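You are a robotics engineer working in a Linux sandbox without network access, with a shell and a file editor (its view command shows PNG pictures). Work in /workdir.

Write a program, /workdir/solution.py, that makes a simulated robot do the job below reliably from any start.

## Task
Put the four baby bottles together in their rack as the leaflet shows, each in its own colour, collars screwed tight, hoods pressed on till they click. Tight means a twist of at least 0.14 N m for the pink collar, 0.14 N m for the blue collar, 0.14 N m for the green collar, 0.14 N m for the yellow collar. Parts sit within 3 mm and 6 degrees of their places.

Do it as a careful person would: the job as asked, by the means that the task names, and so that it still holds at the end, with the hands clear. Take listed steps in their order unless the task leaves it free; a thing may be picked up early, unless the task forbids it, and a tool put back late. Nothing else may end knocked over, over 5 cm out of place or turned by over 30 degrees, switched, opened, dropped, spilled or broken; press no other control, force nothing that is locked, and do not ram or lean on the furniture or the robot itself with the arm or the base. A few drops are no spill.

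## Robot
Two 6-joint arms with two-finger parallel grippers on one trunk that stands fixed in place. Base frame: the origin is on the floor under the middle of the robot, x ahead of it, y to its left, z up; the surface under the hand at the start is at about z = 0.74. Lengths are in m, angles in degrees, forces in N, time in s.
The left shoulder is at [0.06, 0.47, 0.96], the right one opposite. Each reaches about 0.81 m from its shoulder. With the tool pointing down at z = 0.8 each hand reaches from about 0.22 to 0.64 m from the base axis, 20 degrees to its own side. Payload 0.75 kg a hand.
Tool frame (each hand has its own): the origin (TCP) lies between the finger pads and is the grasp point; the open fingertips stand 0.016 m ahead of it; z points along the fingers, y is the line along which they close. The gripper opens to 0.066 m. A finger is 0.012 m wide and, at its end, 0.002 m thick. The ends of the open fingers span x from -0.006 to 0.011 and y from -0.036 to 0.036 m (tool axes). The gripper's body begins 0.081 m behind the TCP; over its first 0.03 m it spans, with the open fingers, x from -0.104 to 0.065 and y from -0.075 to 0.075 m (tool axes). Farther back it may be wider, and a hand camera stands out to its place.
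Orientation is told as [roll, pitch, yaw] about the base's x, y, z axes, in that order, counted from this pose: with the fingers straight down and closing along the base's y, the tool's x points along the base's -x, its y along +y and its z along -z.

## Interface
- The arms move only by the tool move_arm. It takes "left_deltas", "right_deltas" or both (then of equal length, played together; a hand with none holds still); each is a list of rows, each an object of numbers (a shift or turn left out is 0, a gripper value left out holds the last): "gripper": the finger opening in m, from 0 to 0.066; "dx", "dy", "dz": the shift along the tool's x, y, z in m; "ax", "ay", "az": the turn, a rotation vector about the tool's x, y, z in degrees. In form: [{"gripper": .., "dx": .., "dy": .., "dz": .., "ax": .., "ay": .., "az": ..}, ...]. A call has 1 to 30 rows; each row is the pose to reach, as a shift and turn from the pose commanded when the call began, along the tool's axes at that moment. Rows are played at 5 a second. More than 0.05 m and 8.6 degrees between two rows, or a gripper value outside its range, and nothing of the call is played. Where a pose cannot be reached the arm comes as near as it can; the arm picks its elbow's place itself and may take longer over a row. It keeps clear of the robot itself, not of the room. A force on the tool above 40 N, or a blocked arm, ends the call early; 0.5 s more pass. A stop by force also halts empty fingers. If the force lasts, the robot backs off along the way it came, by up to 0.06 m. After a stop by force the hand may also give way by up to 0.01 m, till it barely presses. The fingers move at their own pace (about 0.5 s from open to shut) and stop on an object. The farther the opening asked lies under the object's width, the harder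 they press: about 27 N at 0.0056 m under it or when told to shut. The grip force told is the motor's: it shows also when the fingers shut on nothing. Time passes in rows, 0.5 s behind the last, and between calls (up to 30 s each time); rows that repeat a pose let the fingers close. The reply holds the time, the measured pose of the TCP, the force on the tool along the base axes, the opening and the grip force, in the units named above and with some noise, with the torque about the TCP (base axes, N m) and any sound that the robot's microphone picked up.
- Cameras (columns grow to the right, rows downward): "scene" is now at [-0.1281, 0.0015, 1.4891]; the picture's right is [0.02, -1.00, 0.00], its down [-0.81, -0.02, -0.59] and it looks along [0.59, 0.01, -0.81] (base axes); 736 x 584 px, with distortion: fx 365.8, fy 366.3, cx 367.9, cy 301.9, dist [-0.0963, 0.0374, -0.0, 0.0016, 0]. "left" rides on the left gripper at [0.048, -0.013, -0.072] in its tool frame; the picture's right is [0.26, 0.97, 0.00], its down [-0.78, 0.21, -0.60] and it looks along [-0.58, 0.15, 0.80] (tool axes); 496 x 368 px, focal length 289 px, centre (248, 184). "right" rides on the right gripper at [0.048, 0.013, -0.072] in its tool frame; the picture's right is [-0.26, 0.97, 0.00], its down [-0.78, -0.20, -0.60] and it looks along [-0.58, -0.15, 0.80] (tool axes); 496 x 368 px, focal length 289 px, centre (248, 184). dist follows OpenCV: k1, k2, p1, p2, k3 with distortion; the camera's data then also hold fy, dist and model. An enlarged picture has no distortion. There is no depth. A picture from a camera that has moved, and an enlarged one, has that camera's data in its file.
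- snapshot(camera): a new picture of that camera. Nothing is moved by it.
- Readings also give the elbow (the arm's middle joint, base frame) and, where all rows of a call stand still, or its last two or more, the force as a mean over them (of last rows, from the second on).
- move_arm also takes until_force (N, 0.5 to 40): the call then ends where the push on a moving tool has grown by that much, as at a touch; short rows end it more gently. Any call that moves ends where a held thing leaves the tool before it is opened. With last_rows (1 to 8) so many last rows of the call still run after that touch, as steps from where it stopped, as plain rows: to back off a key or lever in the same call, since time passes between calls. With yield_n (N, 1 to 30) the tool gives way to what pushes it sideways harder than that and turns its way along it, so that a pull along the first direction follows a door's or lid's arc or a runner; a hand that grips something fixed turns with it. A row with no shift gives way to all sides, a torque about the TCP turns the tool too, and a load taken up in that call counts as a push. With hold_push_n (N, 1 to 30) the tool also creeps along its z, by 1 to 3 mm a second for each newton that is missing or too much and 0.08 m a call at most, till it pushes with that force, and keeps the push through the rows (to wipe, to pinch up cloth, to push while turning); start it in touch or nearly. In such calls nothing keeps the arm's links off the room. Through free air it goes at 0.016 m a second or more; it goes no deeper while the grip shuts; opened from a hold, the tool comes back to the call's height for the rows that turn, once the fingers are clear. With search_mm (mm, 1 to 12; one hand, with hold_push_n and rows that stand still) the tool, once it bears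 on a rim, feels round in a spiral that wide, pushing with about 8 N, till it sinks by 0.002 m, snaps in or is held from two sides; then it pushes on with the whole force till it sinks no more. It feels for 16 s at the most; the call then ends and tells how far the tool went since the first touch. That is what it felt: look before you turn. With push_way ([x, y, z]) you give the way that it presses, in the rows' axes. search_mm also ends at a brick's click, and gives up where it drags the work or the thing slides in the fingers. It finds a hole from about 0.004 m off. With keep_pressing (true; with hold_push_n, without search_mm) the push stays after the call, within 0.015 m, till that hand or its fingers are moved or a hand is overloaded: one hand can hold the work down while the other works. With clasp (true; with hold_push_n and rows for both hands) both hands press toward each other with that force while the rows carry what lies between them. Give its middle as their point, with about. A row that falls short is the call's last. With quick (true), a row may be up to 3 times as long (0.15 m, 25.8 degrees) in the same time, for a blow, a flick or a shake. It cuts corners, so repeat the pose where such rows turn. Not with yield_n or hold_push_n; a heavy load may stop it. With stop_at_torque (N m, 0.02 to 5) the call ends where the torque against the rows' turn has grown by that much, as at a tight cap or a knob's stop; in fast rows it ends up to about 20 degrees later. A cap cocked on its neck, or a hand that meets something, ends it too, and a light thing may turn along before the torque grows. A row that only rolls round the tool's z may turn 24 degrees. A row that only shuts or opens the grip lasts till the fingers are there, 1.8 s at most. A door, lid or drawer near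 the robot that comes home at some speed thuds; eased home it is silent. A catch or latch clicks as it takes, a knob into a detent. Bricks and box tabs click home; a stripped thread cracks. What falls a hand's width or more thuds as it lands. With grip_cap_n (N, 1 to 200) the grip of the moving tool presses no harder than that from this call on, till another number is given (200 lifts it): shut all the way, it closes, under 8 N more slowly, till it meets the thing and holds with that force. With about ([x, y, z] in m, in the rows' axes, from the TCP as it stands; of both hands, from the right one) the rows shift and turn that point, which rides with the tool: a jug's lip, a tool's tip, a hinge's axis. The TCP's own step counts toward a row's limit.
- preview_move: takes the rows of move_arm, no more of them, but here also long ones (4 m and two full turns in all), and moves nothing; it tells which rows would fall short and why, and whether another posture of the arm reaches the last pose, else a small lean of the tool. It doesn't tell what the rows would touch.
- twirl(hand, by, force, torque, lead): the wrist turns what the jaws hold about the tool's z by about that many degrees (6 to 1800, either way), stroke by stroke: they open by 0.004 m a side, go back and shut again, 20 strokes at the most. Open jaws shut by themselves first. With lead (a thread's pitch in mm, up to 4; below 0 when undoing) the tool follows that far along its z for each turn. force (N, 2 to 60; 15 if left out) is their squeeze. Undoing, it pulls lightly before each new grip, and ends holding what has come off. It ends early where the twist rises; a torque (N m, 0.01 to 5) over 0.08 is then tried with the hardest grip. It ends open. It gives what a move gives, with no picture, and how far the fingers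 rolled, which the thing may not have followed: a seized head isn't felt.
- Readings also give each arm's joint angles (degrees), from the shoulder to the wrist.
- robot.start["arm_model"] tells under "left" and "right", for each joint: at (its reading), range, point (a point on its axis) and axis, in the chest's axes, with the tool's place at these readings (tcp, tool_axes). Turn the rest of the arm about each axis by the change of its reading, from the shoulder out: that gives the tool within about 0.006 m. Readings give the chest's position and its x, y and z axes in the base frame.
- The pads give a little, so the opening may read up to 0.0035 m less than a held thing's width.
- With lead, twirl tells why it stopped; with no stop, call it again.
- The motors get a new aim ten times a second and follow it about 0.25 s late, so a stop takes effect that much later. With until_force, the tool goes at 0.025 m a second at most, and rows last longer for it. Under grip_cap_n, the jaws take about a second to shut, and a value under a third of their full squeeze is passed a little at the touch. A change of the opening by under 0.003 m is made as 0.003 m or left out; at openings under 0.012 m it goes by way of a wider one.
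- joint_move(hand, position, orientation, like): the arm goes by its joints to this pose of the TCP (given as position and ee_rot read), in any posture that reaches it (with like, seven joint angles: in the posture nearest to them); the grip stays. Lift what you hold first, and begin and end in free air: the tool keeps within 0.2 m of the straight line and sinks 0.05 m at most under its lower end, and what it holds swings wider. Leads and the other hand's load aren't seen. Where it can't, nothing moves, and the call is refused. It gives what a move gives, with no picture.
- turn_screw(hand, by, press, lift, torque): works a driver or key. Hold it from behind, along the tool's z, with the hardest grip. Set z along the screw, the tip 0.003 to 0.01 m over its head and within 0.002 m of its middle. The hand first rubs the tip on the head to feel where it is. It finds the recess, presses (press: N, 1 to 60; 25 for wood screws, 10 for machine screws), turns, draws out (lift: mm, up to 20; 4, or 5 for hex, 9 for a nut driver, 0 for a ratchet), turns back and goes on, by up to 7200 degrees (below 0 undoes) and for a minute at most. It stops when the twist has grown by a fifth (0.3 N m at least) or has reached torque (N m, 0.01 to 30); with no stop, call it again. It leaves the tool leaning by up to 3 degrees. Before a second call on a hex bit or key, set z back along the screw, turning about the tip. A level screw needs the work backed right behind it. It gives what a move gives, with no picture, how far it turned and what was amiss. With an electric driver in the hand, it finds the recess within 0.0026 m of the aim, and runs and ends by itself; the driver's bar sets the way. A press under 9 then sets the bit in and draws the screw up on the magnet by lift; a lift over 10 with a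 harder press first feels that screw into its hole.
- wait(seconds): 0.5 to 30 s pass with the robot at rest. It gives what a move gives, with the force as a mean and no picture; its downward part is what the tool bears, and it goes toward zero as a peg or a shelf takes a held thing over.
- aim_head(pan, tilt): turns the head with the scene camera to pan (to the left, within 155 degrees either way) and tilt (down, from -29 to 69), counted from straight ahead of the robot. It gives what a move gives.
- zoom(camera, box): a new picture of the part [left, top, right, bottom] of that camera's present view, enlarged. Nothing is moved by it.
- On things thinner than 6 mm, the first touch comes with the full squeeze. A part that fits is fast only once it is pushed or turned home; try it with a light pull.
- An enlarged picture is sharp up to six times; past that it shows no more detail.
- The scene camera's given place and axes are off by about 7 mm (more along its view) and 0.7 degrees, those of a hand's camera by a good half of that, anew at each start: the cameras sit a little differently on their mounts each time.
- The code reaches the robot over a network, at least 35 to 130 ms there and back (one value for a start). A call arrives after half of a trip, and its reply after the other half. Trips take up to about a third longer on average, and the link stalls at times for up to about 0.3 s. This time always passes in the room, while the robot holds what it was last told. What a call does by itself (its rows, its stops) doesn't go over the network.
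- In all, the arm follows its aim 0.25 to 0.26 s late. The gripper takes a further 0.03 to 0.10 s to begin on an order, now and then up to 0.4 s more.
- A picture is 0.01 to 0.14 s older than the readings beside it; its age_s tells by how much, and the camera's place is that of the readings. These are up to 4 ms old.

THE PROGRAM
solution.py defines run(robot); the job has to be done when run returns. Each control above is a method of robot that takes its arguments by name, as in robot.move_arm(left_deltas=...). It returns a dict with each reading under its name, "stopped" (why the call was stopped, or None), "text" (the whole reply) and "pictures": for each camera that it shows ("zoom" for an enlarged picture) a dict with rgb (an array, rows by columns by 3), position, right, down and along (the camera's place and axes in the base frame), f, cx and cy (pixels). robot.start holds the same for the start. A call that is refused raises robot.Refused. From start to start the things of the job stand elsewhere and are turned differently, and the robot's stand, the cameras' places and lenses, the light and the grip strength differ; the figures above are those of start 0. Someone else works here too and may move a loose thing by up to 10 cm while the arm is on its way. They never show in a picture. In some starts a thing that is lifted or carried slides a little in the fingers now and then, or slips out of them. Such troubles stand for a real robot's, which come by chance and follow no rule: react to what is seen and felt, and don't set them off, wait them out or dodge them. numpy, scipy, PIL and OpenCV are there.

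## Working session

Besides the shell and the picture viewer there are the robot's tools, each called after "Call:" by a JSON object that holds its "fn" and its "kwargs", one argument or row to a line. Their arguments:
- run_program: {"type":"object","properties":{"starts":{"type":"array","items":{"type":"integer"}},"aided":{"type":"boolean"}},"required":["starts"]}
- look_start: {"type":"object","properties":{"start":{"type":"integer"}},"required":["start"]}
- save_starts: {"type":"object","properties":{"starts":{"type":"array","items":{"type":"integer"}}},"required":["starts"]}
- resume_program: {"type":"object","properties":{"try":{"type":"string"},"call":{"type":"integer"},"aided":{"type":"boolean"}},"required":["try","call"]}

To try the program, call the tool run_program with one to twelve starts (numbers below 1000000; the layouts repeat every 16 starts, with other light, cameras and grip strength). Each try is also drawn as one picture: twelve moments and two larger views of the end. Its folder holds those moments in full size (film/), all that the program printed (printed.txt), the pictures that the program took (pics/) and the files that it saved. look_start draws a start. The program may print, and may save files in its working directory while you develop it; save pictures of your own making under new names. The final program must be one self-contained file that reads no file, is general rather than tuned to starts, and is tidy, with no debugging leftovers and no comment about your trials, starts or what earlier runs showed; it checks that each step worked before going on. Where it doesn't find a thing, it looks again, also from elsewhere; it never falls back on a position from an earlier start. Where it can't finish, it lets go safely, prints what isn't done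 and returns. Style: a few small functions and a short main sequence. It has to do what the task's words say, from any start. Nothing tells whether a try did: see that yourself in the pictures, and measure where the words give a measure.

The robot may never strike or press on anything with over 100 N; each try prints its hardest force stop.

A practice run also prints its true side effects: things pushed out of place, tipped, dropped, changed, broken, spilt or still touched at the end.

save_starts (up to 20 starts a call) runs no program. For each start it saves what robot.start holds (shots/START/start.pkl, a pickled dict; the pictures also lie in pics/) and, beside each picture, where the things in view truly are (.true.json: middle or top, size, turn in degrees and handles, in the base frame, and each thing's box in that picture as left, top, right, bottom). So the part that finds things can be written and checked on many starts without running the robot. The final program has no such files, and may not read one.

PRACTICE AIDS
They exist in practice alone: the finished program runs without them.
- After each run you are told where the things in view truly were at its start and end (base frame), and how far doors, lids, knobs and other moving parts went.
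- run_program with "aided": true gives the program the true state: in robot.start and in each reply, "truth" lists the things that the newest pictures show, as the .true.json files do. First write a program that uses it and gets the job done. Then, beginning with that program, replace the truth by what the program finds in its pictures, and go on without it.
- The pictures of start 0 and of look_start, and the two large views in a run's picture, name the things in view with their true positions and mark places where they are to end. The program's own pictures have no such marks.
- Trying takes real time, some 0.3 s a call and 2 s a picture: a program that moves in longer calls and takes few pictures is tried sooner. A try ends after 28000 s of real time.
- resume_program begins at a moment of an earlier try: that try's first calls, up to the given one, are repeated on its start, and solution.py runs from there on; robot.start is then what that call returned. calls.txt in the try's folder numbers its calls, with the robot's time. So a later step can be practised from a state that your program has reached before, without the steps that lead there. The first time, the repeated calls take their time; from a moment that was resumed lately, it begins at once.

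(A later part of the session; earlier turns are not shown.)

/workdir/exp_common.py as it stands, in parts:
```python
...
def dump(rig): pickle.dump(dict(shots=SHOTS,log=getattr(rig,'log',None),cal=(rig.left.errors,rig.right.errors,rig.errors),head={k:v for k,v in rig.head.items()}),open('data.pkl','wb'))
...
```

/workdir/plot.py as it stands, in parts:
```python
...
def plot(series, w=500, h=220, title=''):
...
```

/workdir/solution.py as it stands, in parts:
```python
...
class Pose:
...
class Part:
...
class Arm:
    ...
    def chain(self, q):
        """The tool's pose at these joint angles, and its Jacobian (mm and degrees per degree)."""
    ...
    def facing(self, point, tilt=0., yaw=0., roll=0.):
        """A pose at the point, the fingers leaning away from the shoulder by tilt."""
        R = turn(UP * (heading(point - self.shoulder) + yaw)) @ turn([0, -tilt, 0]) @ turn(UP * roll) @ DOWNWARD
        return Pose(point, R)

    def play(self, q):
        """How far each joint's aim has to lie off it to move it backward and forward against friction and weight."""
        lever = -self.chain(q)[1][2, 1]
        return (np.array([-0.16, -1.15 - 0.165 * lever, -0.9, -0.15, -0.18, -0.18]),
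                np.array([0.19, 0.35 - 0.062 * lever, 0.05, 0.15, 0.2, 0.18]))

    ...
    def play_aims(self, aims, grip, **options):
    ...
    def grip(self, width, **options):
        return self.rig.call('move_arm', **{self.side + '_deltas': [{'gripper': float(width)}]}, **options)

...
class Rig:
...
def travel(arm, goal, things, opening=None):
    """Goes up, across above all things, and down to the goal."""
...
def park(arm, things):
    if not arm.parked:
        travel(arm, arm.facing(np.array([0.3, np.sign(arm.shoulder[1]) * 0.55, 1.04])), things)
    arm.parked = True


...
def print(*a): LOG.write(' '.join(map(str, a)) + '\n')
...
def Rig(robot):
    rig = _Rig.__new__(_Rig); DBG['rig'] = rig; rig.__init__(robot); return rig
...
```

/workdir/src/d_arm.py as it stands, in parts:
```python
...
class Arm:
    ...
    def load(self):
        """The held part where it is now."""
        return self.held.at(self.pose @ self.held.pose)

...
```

```bash
cd /workdir && grep -h "down .* collar\|seat .* collar" runs/02[01]_*/log.txt | cut -d' ' -f4- | cut -c1-130; head -5 runs/021_start17/calls.txt | cut -c1-300
```

```text
down green collar [0.8 1.2 2.6] [-0.4 -1.7 9.5] 
seat green collar 0.89 0.99 [-0.6 -0.2 1.6] 1.1 
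down blue collar [0.958 -0.563 0.404] [2.4 1.9 10.4]  | T d=[2.0 -1.1 0.6] tilt 0
seat blue collar 0.88 0.98 [0.8 -1.4 -0.3] 1.1  | T d=[1.9 -2.0 -0.1] tilt 0
down pink collar [-0.696 -0.693 -0.134] [-2.1 -1.2 3.1]  | T d=[1.8 -0.1 -0.2] tilt 1
seat pink collar 0.9 1 [-2.4 -2.8 0.6] 0.6  | T d=[1.1 -2.3 0.5] tilt 0
set down yellow collar [0.558 -0.461 0.756] 0 
down yellow collar [-0.243 -0.876 0.920] [-4.9 -5.6 7.4] 
seat yellow collar 0.82 0.92 [0.811 -1.080 -0.604] 0.9 
down yellow collar [0.6 1.5 3.2] [0.7 1.4 10.7] 
seat yellow collar 0.96 1.06 [0.329 0.966 0.767] 0.9 
down blue collar [0.077 -0.723 0.537] [2.5 3.8 12.9]  | T d=[-3.9 -2.1 -1.4] tilt 1
seat blue collar 0.95 1.05 [0.825 -1.072 0.488] 0.4  | T d=[-2.1 -1.4 -1.5] tilt 0
down green collar [1.152 0.759 -0.235] [6.2 6.6 11.6] 
seat green collar 0.93 1.03 [1.6 0.5 -0.8] 0.5 
down pink collar [0.502 0.003 -0.844] [1.5 1.1 8.2]  | T d=[-1.8 -0.6 -1.1] tilt 1
seat pink collar 0.91 1.01 [1.4 0.0 -0.2] 1.1  | T d=[-1.9 -1.5 -0.4] tilt 0
down yellow collar [0.663 0.993 0.913] [4.2 5.4 13.8] 
seat yellow collar 0.93 1.03 [0.448 0.289 0.474] 1 
down green collar [1.160 0.244 0.873] [1.1 1.9 11.1] 
seat green collar 0.87 0.97 [1.267 0.990 0.246] 0.1 
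down blue collar [0.1 0.5 1.9] [4.0 4.4 8.6]  | T d=[0.5 -3.7 1.0] tilt 0
seat blue collar 0.91 1.01 [-0.079 0.092 -0.007] 0.3  | T d=[0.2 -4.1 -0.9] tilt 0
down pink collar [0.2 1.5 2.2] [-1.1 -0.4 9.1]  | T d=[0.1 -2.4 0.0] tilt 3
seat pink collar 0.87 0.97 [2.1 0.6 0.5] 0.4  | T d=[1.1 -3.4 0.3] tilt 0
seat blue collar 0.21 0.31 [2.6 -2.5 -0.7] 0.5 
seat blue collar 0.12 0.22 [2.3 -2.9 -0.3] 0.7 
seat blue collar 0.13 0.24 [4.8 0.2 2.0] 10.6 
seat blue collar 0.15 0.25 [4.7 0.1 1.4] 0.8 
seat blue collar 0.16 0.26 [5.5 0.6 1.5] 0.9 
seat blue collar 0.16 0.26 [4.9 -0.4 0.2] 1.1 
seat blue collar 0.1 0.21 [1.6 -4.5 1.5] 8.8 
seat blue collar 0.16 0.26 [4.8 -0.7 0.9] 1.4 
seat blue collar 0.16 0.26 [5.7 0.3 2.1] 0.5 
seat blue collar 0.14 0.24 [4.2 -1.8 0.5] 0.6 
seat blue collar 0.19 0.29 [3.0 -3.3 0.2] 0.9 
seat blue collar 0.11 0.21 [3.1 -2.9 -0.7] 0.5 
seat blue collar 0.19 0.29 [3.1 -2.6 -0.2] 0.8 
seat blue collar 0.11 0.21 [2.7 -3.3 0.9] 1 
seat blue collar 0.22 0.32 [3.5 -2.6 0.3] 0.7 
seat blue collar 0.12 0.22 [3.2 -2.8 0.6] 0.8 
seat blue collar 0.21 0.31 [4.6 -1.7 1.5] 1.2 
seat blue collar 0.13 0.23 [4.4 -1.9 1.9] 1.1 
seat blue collar 0.2 0.3 [3.1 -3.3 0.2] 1 
seat blue collar 0.1 0.2 [3.1 -3.3 0.2] 1 
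seat blue collar 0.21 0.31 [2.5 -2.6 -0.5] 0.5 
seat blue collar 0.12 0.22 [2.4 -3.1 0.8] 1.1 
seat blue collar 0.19 0.29 [2.3 -3.1 -0.6] 0.8 
seat blue collar 0.09 0.19 [2.3 -3.1 -0.6] 0.8 
seat blue collar 0.2 0.3 [2.8 -2.9 0.1] 1 
seat blue collar 0.12 0.22 [3.3 -2.3 -0.4] 1.1 
seat blue collar 0.19 0.29 [3.0 -3.2 0.2] 0.9 
seat blue collar 0.12 0.22 [3.2 -2.8 -0.5] 0.7 
seat blue collar 0.2 0.3 [3.2 -2.5 0.1] 0.8 
seat blue collar 0.1 0.2 [3.5 -2.2 0.0] 0.7 
seat blue collar 0.2 0.3 [3.1 -2.7 0.2] 1 
seat blue collar 0.12 0.22 [3.4 -2.3 -0.3] 0.8 
seat blue collar 0.2 0.3 [2.7 -3.2 -0.5] 0.7 
seat blue collar 0.11 0.21 [2.8 -3.2 -0.2] 0.6 
seat blue collar 0.21 0.31 [3.0 -3.1 0.4] 0.9 
seat blue collar 0.11 0.21 [2.8 -3.4 0.7] 0.9 
seat blue collar 0.19 0.29 [4.0 -1.8 0.4] 0.8 
seat blue collar 0.12 0.22 [4.2 -1.7 0.8] 0.9 
seat blue collar 0.21 0.31 [2.9 -3.0 -0.5] 0.7 
seat blue collar 0.12 0.22 [2.8 -3.1 -0.6] 0.4 
seat blue collar 0.18 0.28 [2.9 -3.2 -0.0] 0.9 
seat blue collar 0.11 0.21 [3.1 -3.0 -0.0] 0.9 
seat blue collar 0.18 0.28 [3.5 -2.9 0.3] 0.9 
seat blue collar 0.11 0.21 [3.3 -3.2 0.6] 0.9 
seat blue collar 0.2 0.3 [2.8 -2.5 -0.3] 0.9 
seat blue collar 0.11 0.21 [2.8 -2.5 -0.3] 0.8 
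seat blue collar 0.19 0.29 [2.5 -3.1 0.0] 1 
seat blue collar 0.1 0.2 [2.8 -2.8 -0.2] 1 
seat blue collar 0.19 0.29 [3.5 -3.2 0.2] 0.7 
seat blue collar 0.11 0.21 [3.4 -3.2 0.2] 0.7 
seat blue collar 0.21 0.31 [3.0 -2.8 -0.2] 0.8 
seat blue collar 0.11 0.21 [3.3 -2.6 -0.4] 0.9 
seat blue collar 0.2 0.3 [3.5 -2.7 0.1] 0.8 
seat blue collar 0.12 0.22 [3.5 -2.7 0.2] 0.8 
seat blue collar 0.17 0.27 [3.2 -3.3 0.1] 0.9 
seat blue collar 0.1 0.2 [3.4 -3.1 0.1] 0.8 
seat blue collar 0.19 0.29 [3.2 -3.1 0.1] 0.8 
seat blue collar 0.11 0.21 [3.0 -3.5 0.5] 0.8 
seat blue collar 0.18 0.28 [3.0 -2.7 0.0] 0.8 
seat blue collar 0.1 0.2 [3.0 -2.8 0.4] 1 
down yellow collar [0.2 0.2 1.4] [0.9 1.5 10.4] 
seat yellow collar 1 1.1 [-0.713 -1.070 1.075] 1.1 
down blue collar [-0.126 0.459 -0.058] [-0.3 1.2 6.3]  | T d=[0.3 -1.5 -0.5] tilt 0
seat blue collar 0.99 1.09 [0.3 1.4 0.3] 0.5  | T d=[0.7 -1.5 -0.1] tilt 0
down green collar [-0.083 0.808 0.254] [2.7 5.1 11.2] 
seat green collar 0.88 0.98 [-0.207 1.068 -0.389] 0.9 
down pink collar [1.0 1.4 0.7] [3.8 5.6 13.2]  | T d=[1.1 -2.3 0.3] tilt 0
seat pink collar 0.92 1.02 [1.7 1.2 0.1] 0.6  | T d=[0.8 -1.5 -0.3] tilt 0
down green collar [0.235 0.404 -0.225] [-1.9 -2.6 6.4] 
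seat green collar 0.85 0.95 [0.768 0.604 0.567] 0.5 
down yellow collar [-0.783 -0.347 0.394] [-5.6 -5.4 6.1] 
seat yellow collar 0.95 1.05 [-1.4 -1.8 0.5] 0.9 
down blue collar [0.5 0.7 3.3] [-4.9 -6.1 10.0]  | T d=[-2.2 0.5 1.3] tilt 8
seat blue collar 0.86 0.98 [0.1 0.7 3.3] 11.7  | T d=[-0.472 0.570 0.303] tilt 13
seat blue collar 0.86 0.96 [-0.2 0.2 2.4] 4.6  | T d=[-0.852 0.094 -0.526] tilt 13
down pink collar [0.501 0.180 -0.337] [0.6 1.9 8.2]  | T d=[-0.652 0.269 -0.127] tilt 0
seat pink collar 0.92 1.02 [0.481 -0.044 0.438] 0.1  | T d=[-0.623 0.060 0.648] tilt 0
down yellow collar [-0.636 0.509 -0.826] [0.9 1.7 6.0] 
seat yellow collar 0.95 1.05 [-0.537 0.104 0.581] 0.8 
down blue collar [-0.373 0.107 1.286] [-2.5 -0.2 8.4]  | T d=[0.8 -3.1 1.4] tilt 0
seat blue collar 0.91 1.01 [0.731 1.081 -0.028] 0.5  | T d=[0.9 -2.1 0.1] tilt 0
down green collar [0.159 -0.532 0.327] [2.4 2.6 9.6] 
seat green collar 0.91 1.01 [0.254 -0.828 0.020] 0.3 
down pink collar [0.114 0.915 0.088] [-1.0 0.0 7.2]  | T d=[1.4 -1.1 0.1] tilt 1
seat pink collar 0.9 1 [1.6 1.1 0.4] 0.7  | T d=[1.0 -1.9 0.4] tilt 0
down yellow collar [1.3 1.1 1.8] [2.0 1.8 10.4] 
seat yellow collar 0.91 1.01 [0.0 -3.1 2.1] 3.4 
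down green collar [0.4 0.5 1.4] [1.1 0.9 9.3] 
seat green collar 0.94 1.04 [-0.506 -1.040 0.682] 1.6 
down blue collar [-0.126 -0.056 -0.038] [-4.1 -4.3 4.9]  | T d=[0.837 -0.109 0.108] tilt 1
seat blue collar 0.97 1.07 [-0.338 0.021 -0.321] 0.3  | T d=[-0.342 -1.024 -0.175] tilt 0
down pink collar [-0.547 0.128 0.343] [1.4 1.8 7.9]  | T d=[0.596 -0.196 0.407] tilt 0
seat pink collar 0.96 1.06 [-1.4 -0.8 -1.0] 0.2  | T d=[0.743 -1.054 -0.909] tilt 0
down yellow collar [0.6 0.7 3.5] [-1.1 -2.3 10.8] 
seat yellow collar 0.86 0.96 [-0.274 0.906 0.670] 0.3 
down green collar [0.257 -0.528 -0.029] [1.6 2.8 8.9] 
seat green collar 0.99 1.09 [0.516 0.849 -0.050] 0.7 
down blue collar [-0.477 -0.065 -0.002] [1.9 2.9 10.4]  | T d=[-2.2 -4.0 -0.1] tilt 1
seat blue collar 0.9 1 [-0.464 0.983 0.096] 0.8  | T d=[-2.2 -2.9 -0.0] tilt 0
down pink collar [-0.112 0.435 -0.164] [2.1 2.1 6.8]  | T d=[0.2 -2.8 -0.3] tilt 0
seat pink collar 0.93 1.03 [0.652 0.388 -0.146] 0.9  | T d=[-1.0 -2.8 -0.3] tilt 0
1 1.2 s aim_head
2 1.3 s snapshot
3 4.5 s move_arm
4 8.0 s move_arm
5 8.1 s zoom
```

```bash
cd /workdir && cat > e4.py <<'EOF'

def note(*a): pass
import pickle
def run(robot):
    rig = Rig(robot); rng = np.random.default_rng(1); log = []
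    park(rig.left, [Part('bottle','pink',Pose([0.5,0,0.8]))])
    arm = rig.right
    home = arm.facing(np.array([0.40, -0.04, 0.90]))
    travel(arm, home, [Part('bottle','pink',Pose([0.5,0,0.8]))])
    def raw(dq, tag):
        a, q = arm.aim.copy(), arm.q.copy()
        r = arm.play_aims([arm.aim + dq], None)
        log.append(dict(tag=tag, aim0=a, aim=arm.aim.copy(), q0=q, q=arm.q.copy(), force=arm.force.copy(), torque=np.array(r['right_torque']), t=r['time_s']))
    # staircases: all joints together
    step = np.array([0.08, 0.3, 0.15, 0.08, 0.08, 0.08])
    for cycle in range(3):
        for way in (-1, 1):
            for i in range(16): raw(way * step, 'stair')
    for i in range(12): raw(np.zeros(6), 'zero')
    for i in range(6):
        raw(-step * 14, 'big'); raw(step * 14, 'big')
    for i in range(5):
        for w in (0.03, 0.06):
            q = arm.q.copy(); r = arm.grip(w)
            log.append(dict(tag='grip', aim0=arm.aim.copy(), aim=arm.aim.copy(), q0=q, q=arm.q.copy(), force=arm.force.copy(), torque=np.array(r['right_torque']), t=r['time_s']))
        raw(-step * 14, 'big')
        for w in (0.03, 0.06):
            q = arm.q.copy(); r = arm.grip(w)
            log.append(dict(tag='grip', aim0=arm.aim.copy(), aim=arm.aim.copy(), q0=q, q=arm.q.copy(), force=arm.force.copy(), torque=np.array(r['right_torque']), t=r['time_s']))
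        raw(step * 14, 'big')
    pickle.dump(dict(log=log, play=arm.play(arm.q), J=arm.chain(arm.q)[1]), open('data.pkl', 'wb'))
EOF
cp solution.py solution_021.py; cat src/[a-f]*.py e4.py > solution.py; python3 -m py_compile solution.py && echo ok
```

```text
ok
```

Call:
{"fn": "run_program", "kwargs": {
  "starts": [17,21,25,27],
  "aided": true
}}

```text
start 17: the program ran to its end; ended at 139 s after 152 calls; force stops 0; side effects: none; picture: runs/022_start17/film.png
truly, at the start (base frame, m): bottle rack middle [0.549, -0.005, 0.754], turned -88.0 degrees; pink feeding bottle middle [0.613, 0.166, 0.793], turned -121.0 degrees; vent tube middle [0.544, -0.376, 0.772], turned 6.0 degrees; teat middle [0.407, -0.323, 0.765], turned -90.0 degrees; blue feeding bottle middle [0.646, 0.417, 0.789], turned -76.0 degrees; vent tube middle [0.692, -0.234, 0.752], turned -142.0 degrees; teat middle [0.479, -0.24, 0.765], turned -90.0 degrees; green feeding bottle middle [0.577, 0.411, 0.789], turned 6.0 degrees; vent tube middle [0.623, -0.323, 0.782], turned -90.0 degrees; teat middle [0.492, -0.473, 0.761], turned 49.0 degrees; yellow feeding bottle middle [0.621, 0.259, 0.793], turned 14.0 degrees; vent tube middle [0.684, -0.299, 0.768], turned -103.0 degrees; teat middle [0.633, -0.478, 0.761], turned 3.0 degrees; pink collar middle [0.407, -0.406, 0.753], turned -90.0 degrees; pink hood middle [0.474, 0.415, 0.765], turned -12.0 degrees; blue collar middle [0.551, -0.24, 0.753], turned -90.0 degrees
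truly, at the end (base frame, m): bottle rack middle [0.549, -0.005, 0.754], turned -88.0 degrees; pink feeding bottle middle [0.613, 0.166, 0.793], turned -121.0 degrees; vent tube middle [0.544, -0.376, 0.772], turned 6.0 degrees; teat middle [0.407, -0.323, 0.765], turned -90.0 degrees; blue feeding bottle middle [0.646, 0.417, 0.789], turned -76.0 degrees; vent tube middle [0.692, -0.234, 0.752], turned -142.0 degrees; teat middle [0.479, -0.24, 0.765], turned -90.0 degrees; green feeding bottle middle [0.577, 0.411, 0.789], turned 6.0 degrees; teat middle [0.492, -0.473, 0.761], turned 49.0 degrees; yellow feeding bottle middle [0.621, 0.259, 0.793], turned 14.0 degrees; pink collar middle [0.407, -0.406, 0.753], turned -90.0 degrees; pink hood middle [0.474, 0.415, 0.765], turned -12.0 degrees; blue collar middle [0.551, -0.24, 0.753], turned -90.0 degrees; blue hood middle [0.518, 0.168, 0.769], turned -91.0 degrees; green collar middle [0.407, -0.24, 0.753], turned -90.0 degrees; green hood middle [0.423, 0.169, 0.769], turned -91.0 degrees

start 21: the program ran to its end; ended at 138 s after 152 calls; force stops 0; side effects: none; picture: runs/022_start21/film.png
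truly, at the start (base frame, m): bottle rack middle [0.563, 0.028, 0.754], turned -91.0 degrees; pink feeding bottle middle [0.66, 0.222, 0.793], turned -120.0 degrees; vent tube middle [0.668, -0.352, 0.782], turned -93.0 degrees; teat middle [0.448, -0.242, 0.765], turned -50.0 degrees; blue feeding bottle middle [0.549, 0.349, 0.793], turned 170.0 degrees; vent tube middle [0.709, -0.224, 0.757], turned 132.0 degrees; teat middle [0.533, -0.179, 0.765], turned -93.0 degrees; green feeding bottle middle [0.686, 0.394, 0.793], turned 92.0 degrees; vent tube middle [0.71, -0.283, 0.756], turned -91.0 degrees; teat middle [0.524, -0.344, 0.765], turned -93.0 degrees; yellow feeding bottle middle [0.66, 0.307, 0.793], turned -45.0 degrees; vent tube middle [0.62, -0.3, 0.756], turned -91.0 degrees; teat middle [0.653, -0.432, 0.761], turned -48.0 degrees; pink collar middle [0.452, -0.34, 0.753], turned -93.0 degrees; pink hood middle [0.473, 0.406, 0.769], turned -104.0 degrees; blue collar middle [0.605, -0.183, 0.753], turned -93.0 degrees
truly, at the end (base frame, m): bottle rack middle [0.563, 0.028, 0.754], turned -91.0 degrees; pink feeding bottle middle [0.66, 0.222, 0.793], turned -120.0 degrees; teat middle [0.448, -0.242, 0.765], turned -50.0 degrees; blue feeding bottle middle [0.549, 0.349, 0.793], turned 170.0 degrees; teat middle [0.533, -0.179, 0.765], turned -93.0 degrees; green feeding bottle middle [0.686, 0.394, 0.793], turned 92.0 degrees; teat middle [0.524, -0.344, 0.765], turned -93.0 degrees; yellow feeding bottle middle [0.66, 0.307, 0.793], turned -45.0 degrees; vent tube middle [0.62, -0.3, 0.756], turned -91.0 degrees; pink collar middle [0.452, -0.34, 0.753], turned -93.0 degrees; pink hood middle [0.473, 0.406, 0.769], turned -104.0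 degrees; blue collar middle [0.605, -0.183, 0.753], turned -93.0 degrees; blue hood middle [0.565, 0.222, 0.769], turned -90.0 degrees; green collar middle [0.461, -0.175, 0.753], turned -93.0 degrees; green hood middle [0.47, 0.222, 0.769], turned -90.0 degrees; yellow collar middle [0.528, -0.261, 0.753], turned -93.0 degrees

start 25: the program ran to its end; ended at 131 s after 152 calls; force stops 0; side effects: none; picture: runs/022_start25/film.png
truly, at the start (base frame, m): bottle rack middle [0.443, -0.042, 0.754], turned -101.0 degrees; pink feeding bottle middle [0.56, 0.122, 0.793], turned -120.0 degrees; vent tube middle [0.497, -0.432, 0.772], turned 87.0 degrees; teat middle [0.357, -0.373, 0.765], turned -90.0 degrees; blue feeding bottle middle [0.452, 0.308, 0.793], turned 141.0 degrees; vent tube middle [0.573, -0.29, 0.782], turned -90.0 degrees; teat middle [0.429, -0.29, 0.765], turned -90.0 degrees; green feeding bottle middle [0.584, 0.307, 0.793], turned -116.0 degrees; vent tube middle [0.538, -0.385, 0.756], turned 169.0 degrees; teat middle [0.585, -0.524, 0.761], turned -106.0 degrees; yellow feeding bottle middle [0.445, 0.212, 0.793], turned 6.0 degrees; vent tube middle [0.501, -0.373, 0.782], turned -90.0 degrees; teat middle [0.449, -0.535, 0.761], turned -140.0 degrees; pink collar middle [0.357, -0.456, 0.753], turned -90.0 degrees; pink hood middle [0.349, 0.303, 0.769], turned 179.0 degrees; blue collar middle [0.501, -0.29, 0.753], turned -90.0 degrees
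truly, at the end (base frame, m): bottle rack middle [0.443, -0.042, 0.754], turned -101.0 degrees; pink feeding bottle middle [0.56, 0.122, 0.793], turned -120.0 degrees; teat middle [0.357, -0.373, 0.765], turned -90.0 degrees; blue feeding bottle middle [0.452, 0.308, 0.793], turned 141.0 degrees; vent tube middle [0.573, -0.29, 0.782], turned -90.0 degrees; teat middle [0.429, -0.29, 0.765], turned -90.0 degrees; green feeding bottle middle [0.584, 0.307, 0.793], turned -116.0 degrees; yellow feeding bottle middle [0.445, 0.212, 0.793], turned 6.0 degrees; teat middle [0.449, -0.535, 0.761], turned -140.0 degrees; pink collar middle [0.357, -0.456, 0.753], turned -90.0 degrees; pink hood middle [0.349, 0.303, 0.769], turned 179.0 degrees; blue collar middle [0.501, -0.29, 0.753], turned -90.0 degrees; blue hood middle [0.465, 0.122, 0.769], turned -90.0 degrees; green collar middle [0.357, -0.29, 0.753], turned -90.0 degrees; green hood middle [0.37, 0.122, 0.769], turned -90.0 degrees; yellow collar middle [0.429, -0.373, 0.753], turned -90.0 degrees

start 27: the program ran to its end; ended at 134 s after 152 calls; force stops 0; side effects: none; picture: runs/022_start27/film.png
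truly, at the start (base frame, m): bottle rack middle [0.583, 0.099, 0.754], turned -72.0 degrees; pink feeding bottle middle [0.66, 0.272, 0.793], turned -120.0 degrees; vent tube middle [0.651, -0.37, 0.768], turned 111.0 degrees; teat middle [0.459, -0.22, 0.765], turned -91.0 degrees; blue feeding bottle middle [0.565, 0.407, 0.793], turned 29.0 degrees; vent tube middle [0.676, -0.14, 0.782], turned -91.0 degrees; teat middle [0.532, -0.138, 0.765], turned -91.0 degrees; green feeding bottle middle [0.66, 0.442, 0.793], turned -70.0 degrees; vent tube middle [0.675, -0.223, 0.782], turned -91.0 degrees; teat middle [0.539, -0.328, 0.765], turned 121.0 degrees; yellow feeding bottle middle [0.66, 0.357, 0.793], turned -45.0 degrees; vent tube middle [0.613, -0.26, 0.756], turned -7.0 degrees; teat middle [0.546, -0.406, 0.761], turned 114.0 degrees; pink collar middle [0.458, -0.303, 0.753], turned -91.0 degrees; pink hood middle [0.458, 0.458, 0.769], turned 82.0 degrees; blue collar middle [0.604, -0.139, 0.753], turned -91.0 degrees
truly, at the end (base frame, m): bottle rack middle [0.583, 0.099, 0.754], turned -72.0 degrees; pink feeding bottle middle [0.66, 0.272, 0.793], turned -120.0 degrees; teat middle [0.459, -0.22, 0.765], turned -91.0 degrees; blue feeding bottle middle [0.565, 0.407, 0.793], turned 29.0 degrees; teat middle [0.532, -0.138, 0.765], turned -91.0 degrees; green feeding bottle middle [0.66, 0.442, 0.793], turned -70.0 degrees; vent tube middle [0.675, -0.223, 0.782], turned -91.0 degrees; teat middle [0.539, -0.328, 0.765], turned 121.0 degrees; yellow feeding bottle middle [0.66, 0.357, 0.793], turned -45.0 degrees; vent tube middle [0.613, -0.26, 0.756], turned -7.0 degrees; teat middle [0.546, -0.406, 0.761], turned 114.0 degrees; pink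 collar middle [0.458, -0.303, 0.753], turned -91.0 degrees; pink hood middle [0.458, 0.458, 0.769], turned 82.0 degrees; blue collar middle [0.604, -0.139, 0.753], turned -91.0 degrees; blue hood middle [0.565, 0.272, 0.769], turned -90.0 degrees; green collar middle [0.46, -0.137, 0.753], turned -91.0 degrees
```

```bash
cd /workdir && cp solution_021.py solution.py && cat plot.py | head -40; python3 -c "import matplotlib; print(matplotlib.__version__)"
```

```text
import cv2, numpy as np
def plot(series, w=500, h=220, title=''):
    im=np.full((h,w,3),255,np.uint8); lo=min(np.min(s) for s in series); hi=max(np.max(s) for s in series)+1e-9
    st=10**np.floor(np.log10(hi-lo)); st=st/2 if (hi-lo)/st<3 else st
    Y=lambda v:int(h-8-(v-lo)/(hi-lo)*(h-24))
    for g in np.arange(np.ceil(lo/st),hi/st)*st: cv2.line(im,(0,Y(g)),(w,Y(g)),(220,220,220)); cv2.putText(im,f'{g:.2g}',(0,Y(g)),0,.35,(0,0,0))
    for s,c in zip(series,[(255,0,0),(0,0,255),(0,150,0),(0,0,0)]):
        P=np.array([(25+i*(w-30)//len(s),Y(v)) for i,v in enumerate(s)]); cv2.polylines(im,[P],False,c,1,cv2.LINE_AA)
        for p in P: cv2.circle(im,tuple(p),1,c,-1)
    cv2.putText(im,title,(40,12),0,.45,(0,0,0)); return imTraceback (most recent call last):
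  File "<string>", line 1, in <module>
    import matplotlib; print(matplotlib.__version__)
    ^^^^^^^^^^^^^^^^^
ModuleNotFoundError: No module named 'matplotlib'
```

```bash
cd /workdir && cat > t36.py <<'EOF'
import pickle, numpy as np, cv2
from plot import plot
rows=[]
for s in (17,21,25,27):
    D=pickle.load(open(f'runs/022_start{s}/data.pkl','rb')); L=D['log']
    A=np.array([l['aim'] for l in L]); Q=np.array([l['q'] for l in L])
    print(s, np.round(D['play'],2), np.round(D['J'][2],1))
    rows.append(np.hstack([plot([A[:108,j]-Q[0,j],Q[:108,j]-Q[0,j],(A-Q)[:108,j]],520,260,f'{s} j{j}') for j in (0,1,2)]))
cv2.imwrite('v/a.png',np.vstack(rows))
EOF
python3 t36.py
```

```text
17 [[-0.16 -2.73 -0.9  -0.15 -0.18 -0.18]
 [ 0.19 -0.24  0.05  0.15  0.2   0.18]] [ 0.  -9.6 -5.3 -0.  -0.1  0. ]
21 [[-0.16 -2.74 -0.9  -0.15 -0.18 -0.18]
 [ 0.19 -0.25  0.05  0.15  0.2   0.18]] [ 0.  -9.7 -5.3 -0.  -0.1 -0. ]
25 [[-0.16 -2.74 -0.9  -0.15 -0.18 -0.18]
 [ 0.19 -0.25  0.05  0.15  0.2   0.18]] [ 0.  -9.6 -5.3 -0.  -0.1 -0. ]
27 [[-0.16 -2.74 -0.9  -0.15 -0.18 -0.18]
 [ 0.19 -0.25  0.05  0.15  0.2   0.18]] [ 0.  -9.6 -5.3  0.  -0.1  0. ]
```

View /workdir/v/a.png

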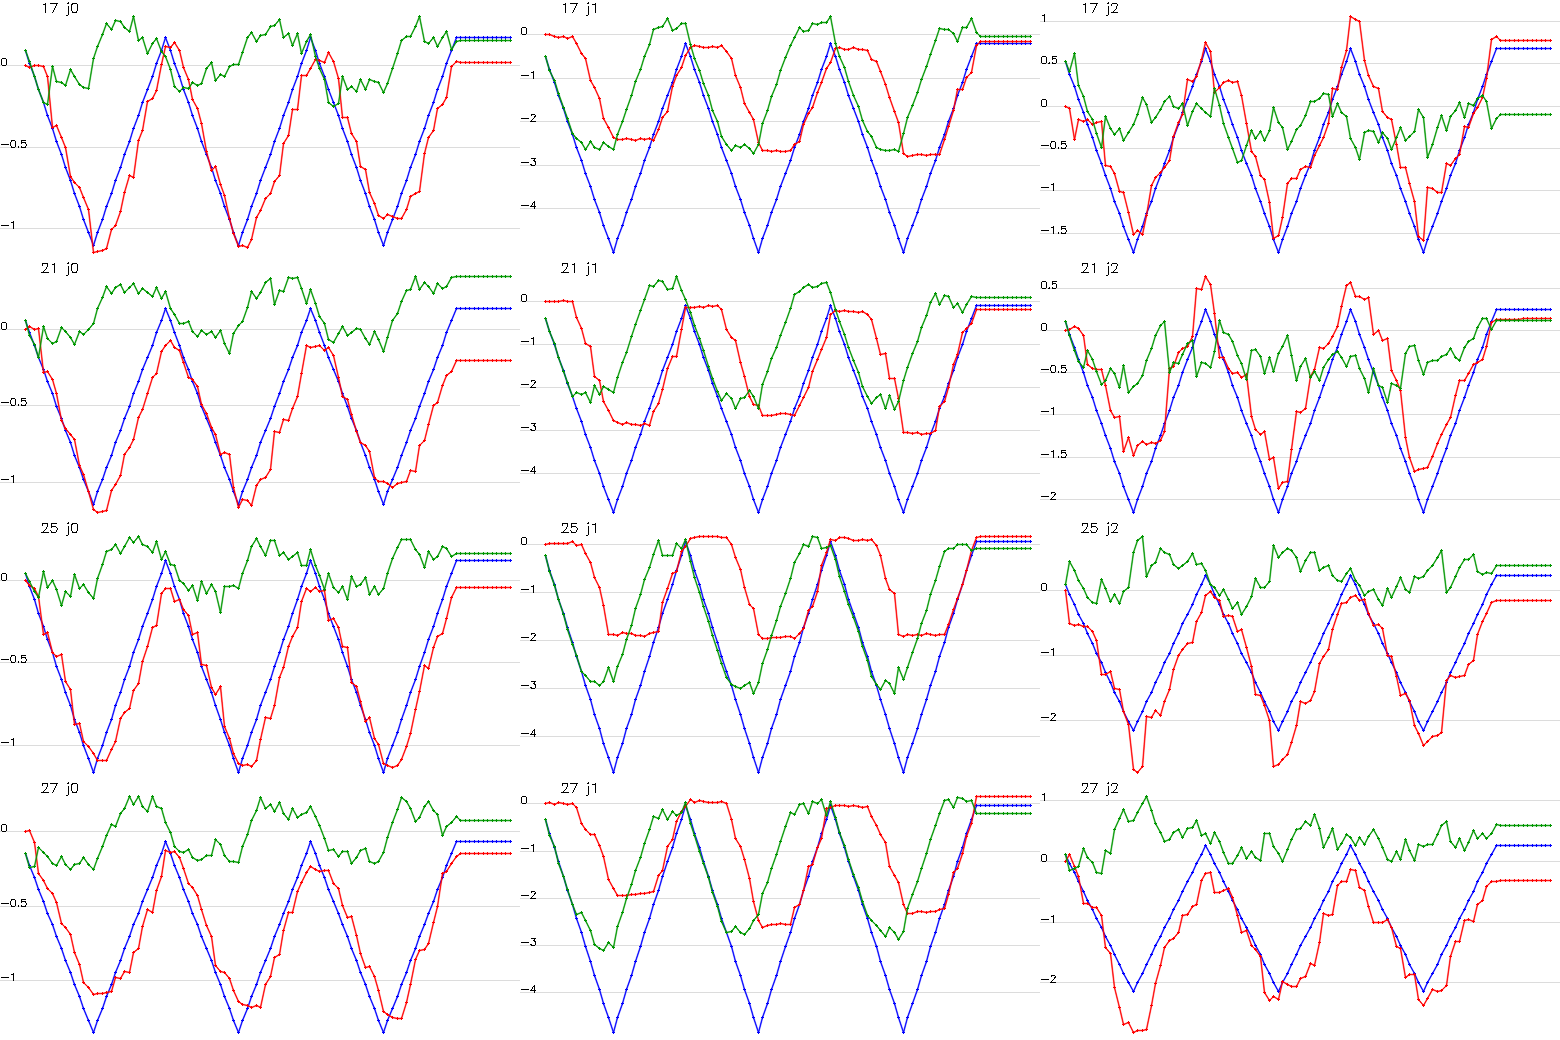

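```bash
cd /workdir && cat > t37.py <<'EOF'
import pickle, numpy as np, cv2
np.set_printoptions(precision=2, suppress=True, linewidth=200)
for s in (17,21,25,27):
    D=pickle.load(open(f'runs/022_start{s}/data.pkl','rb')); L=D['log']; J=D['J']
    A=np.array([l['aim'] for l in L]); Q=np.array([l['q'] for l in L]); S=A-Q
    st=S[:96].reshape(3,2,16,6)[:,:,10:]
    print(s,'stair back',st[:,0].mean((0,1)),'forth',st[:,1].mean((0,1)),'band',st[:,1].mean((0,1))-st[:,0].mean((0,1)))
    res=(st-st.mean((0,2),keepdims=True)).reshape(-1,6); print('   sd',res.std(0),' cart sd',(res@J.T).std(0))
    big=S[108:120].reshape(6,2,6)
    print('   big back',big[:,0].mean(0),'forth',big[:,1].mean(0),'band',big[:,1].mean(0)-big[:,0].mean(0),'sd',big.std(0).mean(0))
    if s==17:
        print(big[:,0]); 
        for l in L[120:135]: print(l['tag'], (J@(l['q']-l['q0']))[:3], l['force'], l['torque'])
EOF
python3 t37.py
```

```text
17 stair back [-0.07 -2.58 -0.27 -0.03 -0.28 -0.14] forth [ 0.14  0.2  -0.06  0.12  0.08 -0.02] band [0.22 2.78 0.21 0.15 0.36 0.12]
   sd [0.05 0.12 0.13 0.09 0.16 0.07]  cart sd [0.44 0.47 1.04 0.16 0.16 0.04]
   big back [-0.14 -2.54 -0.51 -0.09 -0.22 -0.27] forth [0.2  0.15 0.21 0.12 0.1  0.1 ] band [0.34 2.7  0.72 0.2  0.32 0.37] sd [0.1  0.19 0.35 0.07 0.24 0.11]
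[[-0.16 -2.78  0.06 -0.12 -0.74 -0.3 ]
 [-0.27 -2.53 -0.76 -0.11 -0.11 -0.42]
 [-0.17 -2.2  -1.1  -0.04  0.04 -0.33]
 [-0.07 -2.78 -0.2  -0.05 -0.27 -0.22]
 [-0.07 -2.47 -0.72 -0.15 -0.02 -0.21]
 [-0.1  -2.51 -0.34 -0.05 -0.23 -0.17]]
grip [-1.73 -1.65 -4.52] [-4.4 -6.7 -1.6] [ 0.06 -0.07  0.  ]
grip [ 0.03 -0.85 -1.8 ] [3.9 5.3 1.6] [-0.09  0.08  0.01]
big [16.46  4.06 26.46] [ 0.9  1.  -2.5] [-0.09  0.12 -0.02]
grip [1.78 0.68 3.18] [-2.1 -0.8 -4.2] [ 0.14 -0.04  0.01]
grip [ 0.29 -0.19  0.  ] [ 4.8  5.  -0.9] [-0.13  0.08  0.  ]
big [-15.44  -1.34 -24.7 ] [1.  0.8 1.9] [-0.06 -0.02 -0.01]
grip [-1.29  0.09 -0.9 ] [0.9 0.8 0.6] [-0.09  0.02  0.01]
grip [-0.49  0.69 -1.19] [1.3 1.6 1.6] [-0.11  0.09  0.03]
big [16.09 -0.32 24.44] [ 2.8  3.3 -1.9] [-0.06  0.13 -0.01]
grip [2.07 1.34 2.88] [ 7.7 10.6  1.1] [-0.09  0.09 -0.02]
grip [-0.4  -0.51  0.05] [ 2.8  2.3 -1.7] [ 0.07 -0.08  0.02]
big [-17.27  -1.59 -27.27] [-1.3 -2.2  0.8] [ 0.06 -0.14  0.01]
grip [-1.02  0.57 -0.51] [-0.8 -1.6  1.5] [ 0.05 -0.07 -0.01]
grip [-0.11 -0.51 -1.5 ] [1.1 1.4 2.1] [-0.1   0.1   0.04]
big [16.89  1.84 25.58] [ 0.6  0.9 -2.4] [ 0.1  -0.02 -0.01]
21 stair back [-0.05 -2.22 -0.43 -0.11  0.01 -0.07] forth [ 0.27  0.21 -0.19 -0.04  0.29  0.25] band [0.32 2.43 0.24 0.07 0.28 0.32]
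   sd [0.05 0.21 0.19 0.1  0.2  0.18]  cart sd [0.46 0.72 1.53 0.26 0.2  0.16]
   big back [-0.06 -2.31 -0.62 -0.14 -0.18 -0.21] forth [0.25 0.18 0.19 0.1  0.17 0.14] band [0.31 2.49 0.81 0.24 0.34 0.35] sd [0.08 0.19 0.37 0.1  0.19 0.09]
25 stair back [-0.06 -2.88  0.15 -0.27 -0.52 -0.05] forth [ 0.16 -0.05  0.34 -0.01 -0.02  0.31] band [0.22 2.84 0.19 0.26 0.51 0.37]
   sd [0.04 0.13 0.19 0.11 0.14 0.12]  cart sd [0.53 0.61 1.32 0.2  0.17 0.11]
   big back [-0.03 -2.87 -0.24 -0.36 -0.47  0.01] forth [0.18 0.04 0.52 0.15 0.09 0.33] band [0.21 2.9  0.76 0.51 0.57 0.32] sd [0.04 0.16 0.26 0.07 0.14 0.11]
27 stair back [-0.18 -2.76  0.33 -0.1  -0.53 -0.17] forth [ 0.12 -0.06  0.45  0.01 -0.17  0.03] band [0.3  2.7  0.11 0.11 0.36 0.2 ]
   sd [0.06 0.17 0.2  0.1  0.17 0.07]  cart sd [0.46 0.59 1.22 0.17 0.16 0.04]
   big back [-0.13 -2.65  0.13 -0.16 -0.71 -0.17] forth [ 0.21  0.01  0.8   0.12 -0.21  0.19] band [0.34 2.66 0.67 0.29 0.5  0.36] sd [0.06 0.32 0.55 0.08 0.25 0.08]
```

```bash
cd /workdir && cat t32.py; grep -A70 "strokes pink" runs/021_start27/log.txt | grep -v ledge | cut -d' ' -f4- | cut -c1-100 | head -48
```

```text
"""relative turn collar vs bottle over time"""
from dev import *
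import re
for run in sys.argv[1:]:
    D=run_data(run); S=D['shots']; log=open(f'runs/{run}/log.txt').read()
    for c in COLOURS:
        rel=[]
        for i,s in enumerate(S):
            T={t['name']:t for t in s['truth']}
            a,b=T.get(c+' collar'),T.get(c+' feeding bottle')
            if a and b and norm((np.array(a['centre'])-b['centre'])[:2])<.005 and a['centre'][2]<.856:
                r=(round(wrap(a['yaw']-b['yaw']),1),a['centre'][2])
                if not rel or rel[-1][1:]!=r: rel.append((i,*r))
        m=re.findall(rf'strokes {c} collar (\w+ \d+ \d+)',log)
        if len(rel)>1: print(run,c,m,rel,'total',(rel[0][1]-rel[-1][1])%360+360)
strokes pink collar left 15 100 
slid  [-1.8 -0.6 0.2] 0.0441 [3.6 -6.1 18.1] 
turn  0 12 [-1.8 1.5 0.6] -0.04 [7.2 -7.6 9.7] 0.0433 12 
turn  8 12 [0.5 1.9 0.3] -0 [-8.2 6.6 14.2] 0.0433 12 
turn  16 12 [1.1 1.9 0.5] -0 [-8.6 6.8 15.2] 0.0433 12 
stroke  100 4.9 0 
slid  [-0.828 0.291 -0.156] 0.0477 [7.5 -7.9 22.4] 
turn  0 12 [-1.2 2.5 0.7] 0.04 [8.4 -8.4 9.8] 0.0469 12 
turn  8 12 [1.4 2.1 0.4] 0.09 [-5.9 5.3 13.7] 0.0469 12 
turn  16 12 [2.0 1.7 0.5] 0.12 [-6.1 4.2 13.7] 0.0469 12 
stroke  200 3.7 0 
slid  [1.7 -0.1 0.4] 0.0448 [3.6 -1.5 16.5] 
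turn  0 12 [-1.0 0.4 1.4] -0.03 [1.7 -2.1 7.5] 0.0439 12 
turn  8 12 [0.4 -1.8 0.6] 0.05 [-6.7 3.4 13.7] 0.0439 12 
turn  16 12 [-0.6 -2.7 0.3] 0.02 [-7.3 3.6 13.6] 0.0439 12 
stroke  300 2.5 0 
slid  [-1.243 -0.674 0.398] 0.0452 [-0.9 -2.4 18.7] 
turn  0 12 [-1.4 1.3 0.6] 0 [7.2 -7.3 9.5] 0.0446 12 
turn  8 12 [0.8 1.4 0.4] -0.02 [-6.0 4.8 16.3] 0.0446 12 
turn  16 12 [1.4 1.7 0.2] 0.04 [-7.7 6.2 15.5] 0.0446 12 
stroke  400 1.3 0 
slid  [-0.860 -0.475 0.504] 0.0441 [0.8 -0.8 16.2] 
turn  0 27 [-1.8 1.0 0.4] 0.03 [8.7 -7.9 19.1] 0.0433 27 
turn  8 27 [-0.4 1.6 0.1] 0.05 [-6.1 5.4 25.4] 0.0433 27 
turn  16 27 [0.7 1.5 0.3] 0.12 [-9.7 7.3 26.1] 0.0433 27 
stroke  500 0.3 -0.09 
slid  [-0.459 -0.777 0.174] 0.0452 [4.0 -6.5 17.3] 
turn  0 27 [-2.6 1.1 0.3] -0.11 [9.4 -10.3 22.3] 0.0445 27 
turn  8 27 [-0.6 1.3 -0.1] -0.11 [-7.1 2.8 25.5] 0.0445 27 
turn  16 27 [0.839 1.226 0.010] -0.07 [-8.4 4.2 23.5] 0.0445 27 
stroke  600 0 0.08 
slid  [-0.832 -0.804 -0.326] 0.0454 [6.6 -8.0 20.4] 
turn  0 27 [-3.4 1.4 0.2] -0.21 [9.9 -9.9 22.3] 0.0446 27 
turn  8 27 [-0.7 2.4 -0.3] -0.13 [-7.8 4.9 26.2] 0.0446 27 
turn  16 27 [0.8 1.4 -0.3] -0.15 [-8.3 4.6 26.0] 0.0446 27 
stroke  700 -0.3 0.14 
slid  [-1.8 -1.1 0.1] 0.0441 [0.7 -2.8 15.3] 
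turn  0 31 [-4.0 1.8 0.4] -0.15 [10.2 -12.0 24.7] 0.0435 31 
turn  8 31 [-0.3 3.1 -0.2] -0.19 [-7.3 5.8 28.9] 0.0435 31 
turn  16 31 [1.3 3.7 -0.2] -0.12 [-7.9 5.0 26.4] 0.0435 31 
stroke  800 -0.2 0.13 
slid  [-0.714 -0.768 0.152] 0.045 [-0.3 -0.2 14.9] 
turn  0 31 [-2.5 1.2 0.2] -0.26 [11.0 -11.1 25.8] 0.0443 31 
stroke  840 0.2 0.19 
call 950 cpu 85
refine  rcrcrcrc [0.6 -1.6 -0.1 -0.5 0.0 0.0 -0.0] 
survey  4 of 4 8 
call 954 cpu 87
```

```bash
cd /workdir && ls -la runs/021_start27 runs/020_start8 runs/015_start0 | head -40; python3 t32.py 021_start17 021_start21 021_start25 021_start27 2>&1 | tail; df -h . | tail -1
```

```text
runs/015_start0:
total 10656
drwxr-xr-x  2 agent agent    4096 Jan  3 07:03 .
drwxr-xr-x 54 agent agent    4096 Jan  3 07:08 ..
-rw-r--r--  1 agent agent    4679 Jan  1  1970 calls.txt
-rw-r--r--  1 agent agent 9583131 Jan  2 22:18 data.pkl
-rw-r--r--  1 agent agent 1258570 Jan  1  1970 film.png
-rw-r--r--  1 agent agent    4112 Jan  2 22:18 printed.txt
-rw-r--r--  1 agent agent   33051 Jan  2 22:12 solution.py
-rw-r--r--  1 agent agent     364 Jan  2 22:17 state.pkl

runs/020_start8:
total 1356
drwxr-xr-x  2 agent agent    4096 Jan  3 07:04 .
drwxr-xr-x 54 agent agent    4096 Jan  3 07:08 ..
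-rw-r--r--  1 agent agent   20431 Jan  1  1970 calls.txt
-rw-r--r--  1 agent agent 1231024 Jan  1  1970 film.png
-rw-r--r--  1 agent agent   34016 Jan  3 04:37 log.txt
-rw-r--r--  1 agent agent       0 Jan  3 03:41 printed.txt
-rw-r--r--  1 agent agent   89357 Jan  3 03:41 solution.py

runs/021_start27:
total 1408
drwxr-xr-x  2 agent agent    4096 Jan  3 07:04 .
drwxr-xr-x 54 agent agent    4096 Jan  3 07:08 ..
-rw-r--r--  1 agent agent   23464 Jan  1  1970 calls.txt
-rw-r--r--  1 agent agent 1271437 Jan  1  1970 film.png
-rw-r--r--  1 agent agent   37020 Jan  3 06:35 log.txt
-rw-r--r--  1 agent agent       0 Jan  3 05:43 printed.txt
-rw-r--r--  1 agent agent   90257 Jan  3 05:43 solution.py
Traceback (most recent call last):
  File "/workdir/t32.py", line 5, in <module>
    D=run_data(run); S=D['shots']; log=open(f'runs/{run}/log.txt').read()
  File "/workdir/dev.py", line 28, in run_data
    D=pickle.load(open(glob.glob(f'/workdir/runs/{name}*/data.pkl')[0] if name[-1]=='_' else f'/workdir/runs/{name}/data.pkl','rb')); return D
                  ~~~~^^^^^^^^^^^^^^^^^^^^^^^^^^^^^^^^^^^^^^^^^^^^^^^^^^^^^^^^^^^^^^^^^^^^^^^^^^^^^^^^^^^^^^^^^^^^^^^^^^^^^^^^^^^^^
FileNotFoundError: [Errno 2] No such file or directory: '/workdir/runs/021_start17/data.pkl'
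/dev/vda        252G  1.8G   80G   3% /
```

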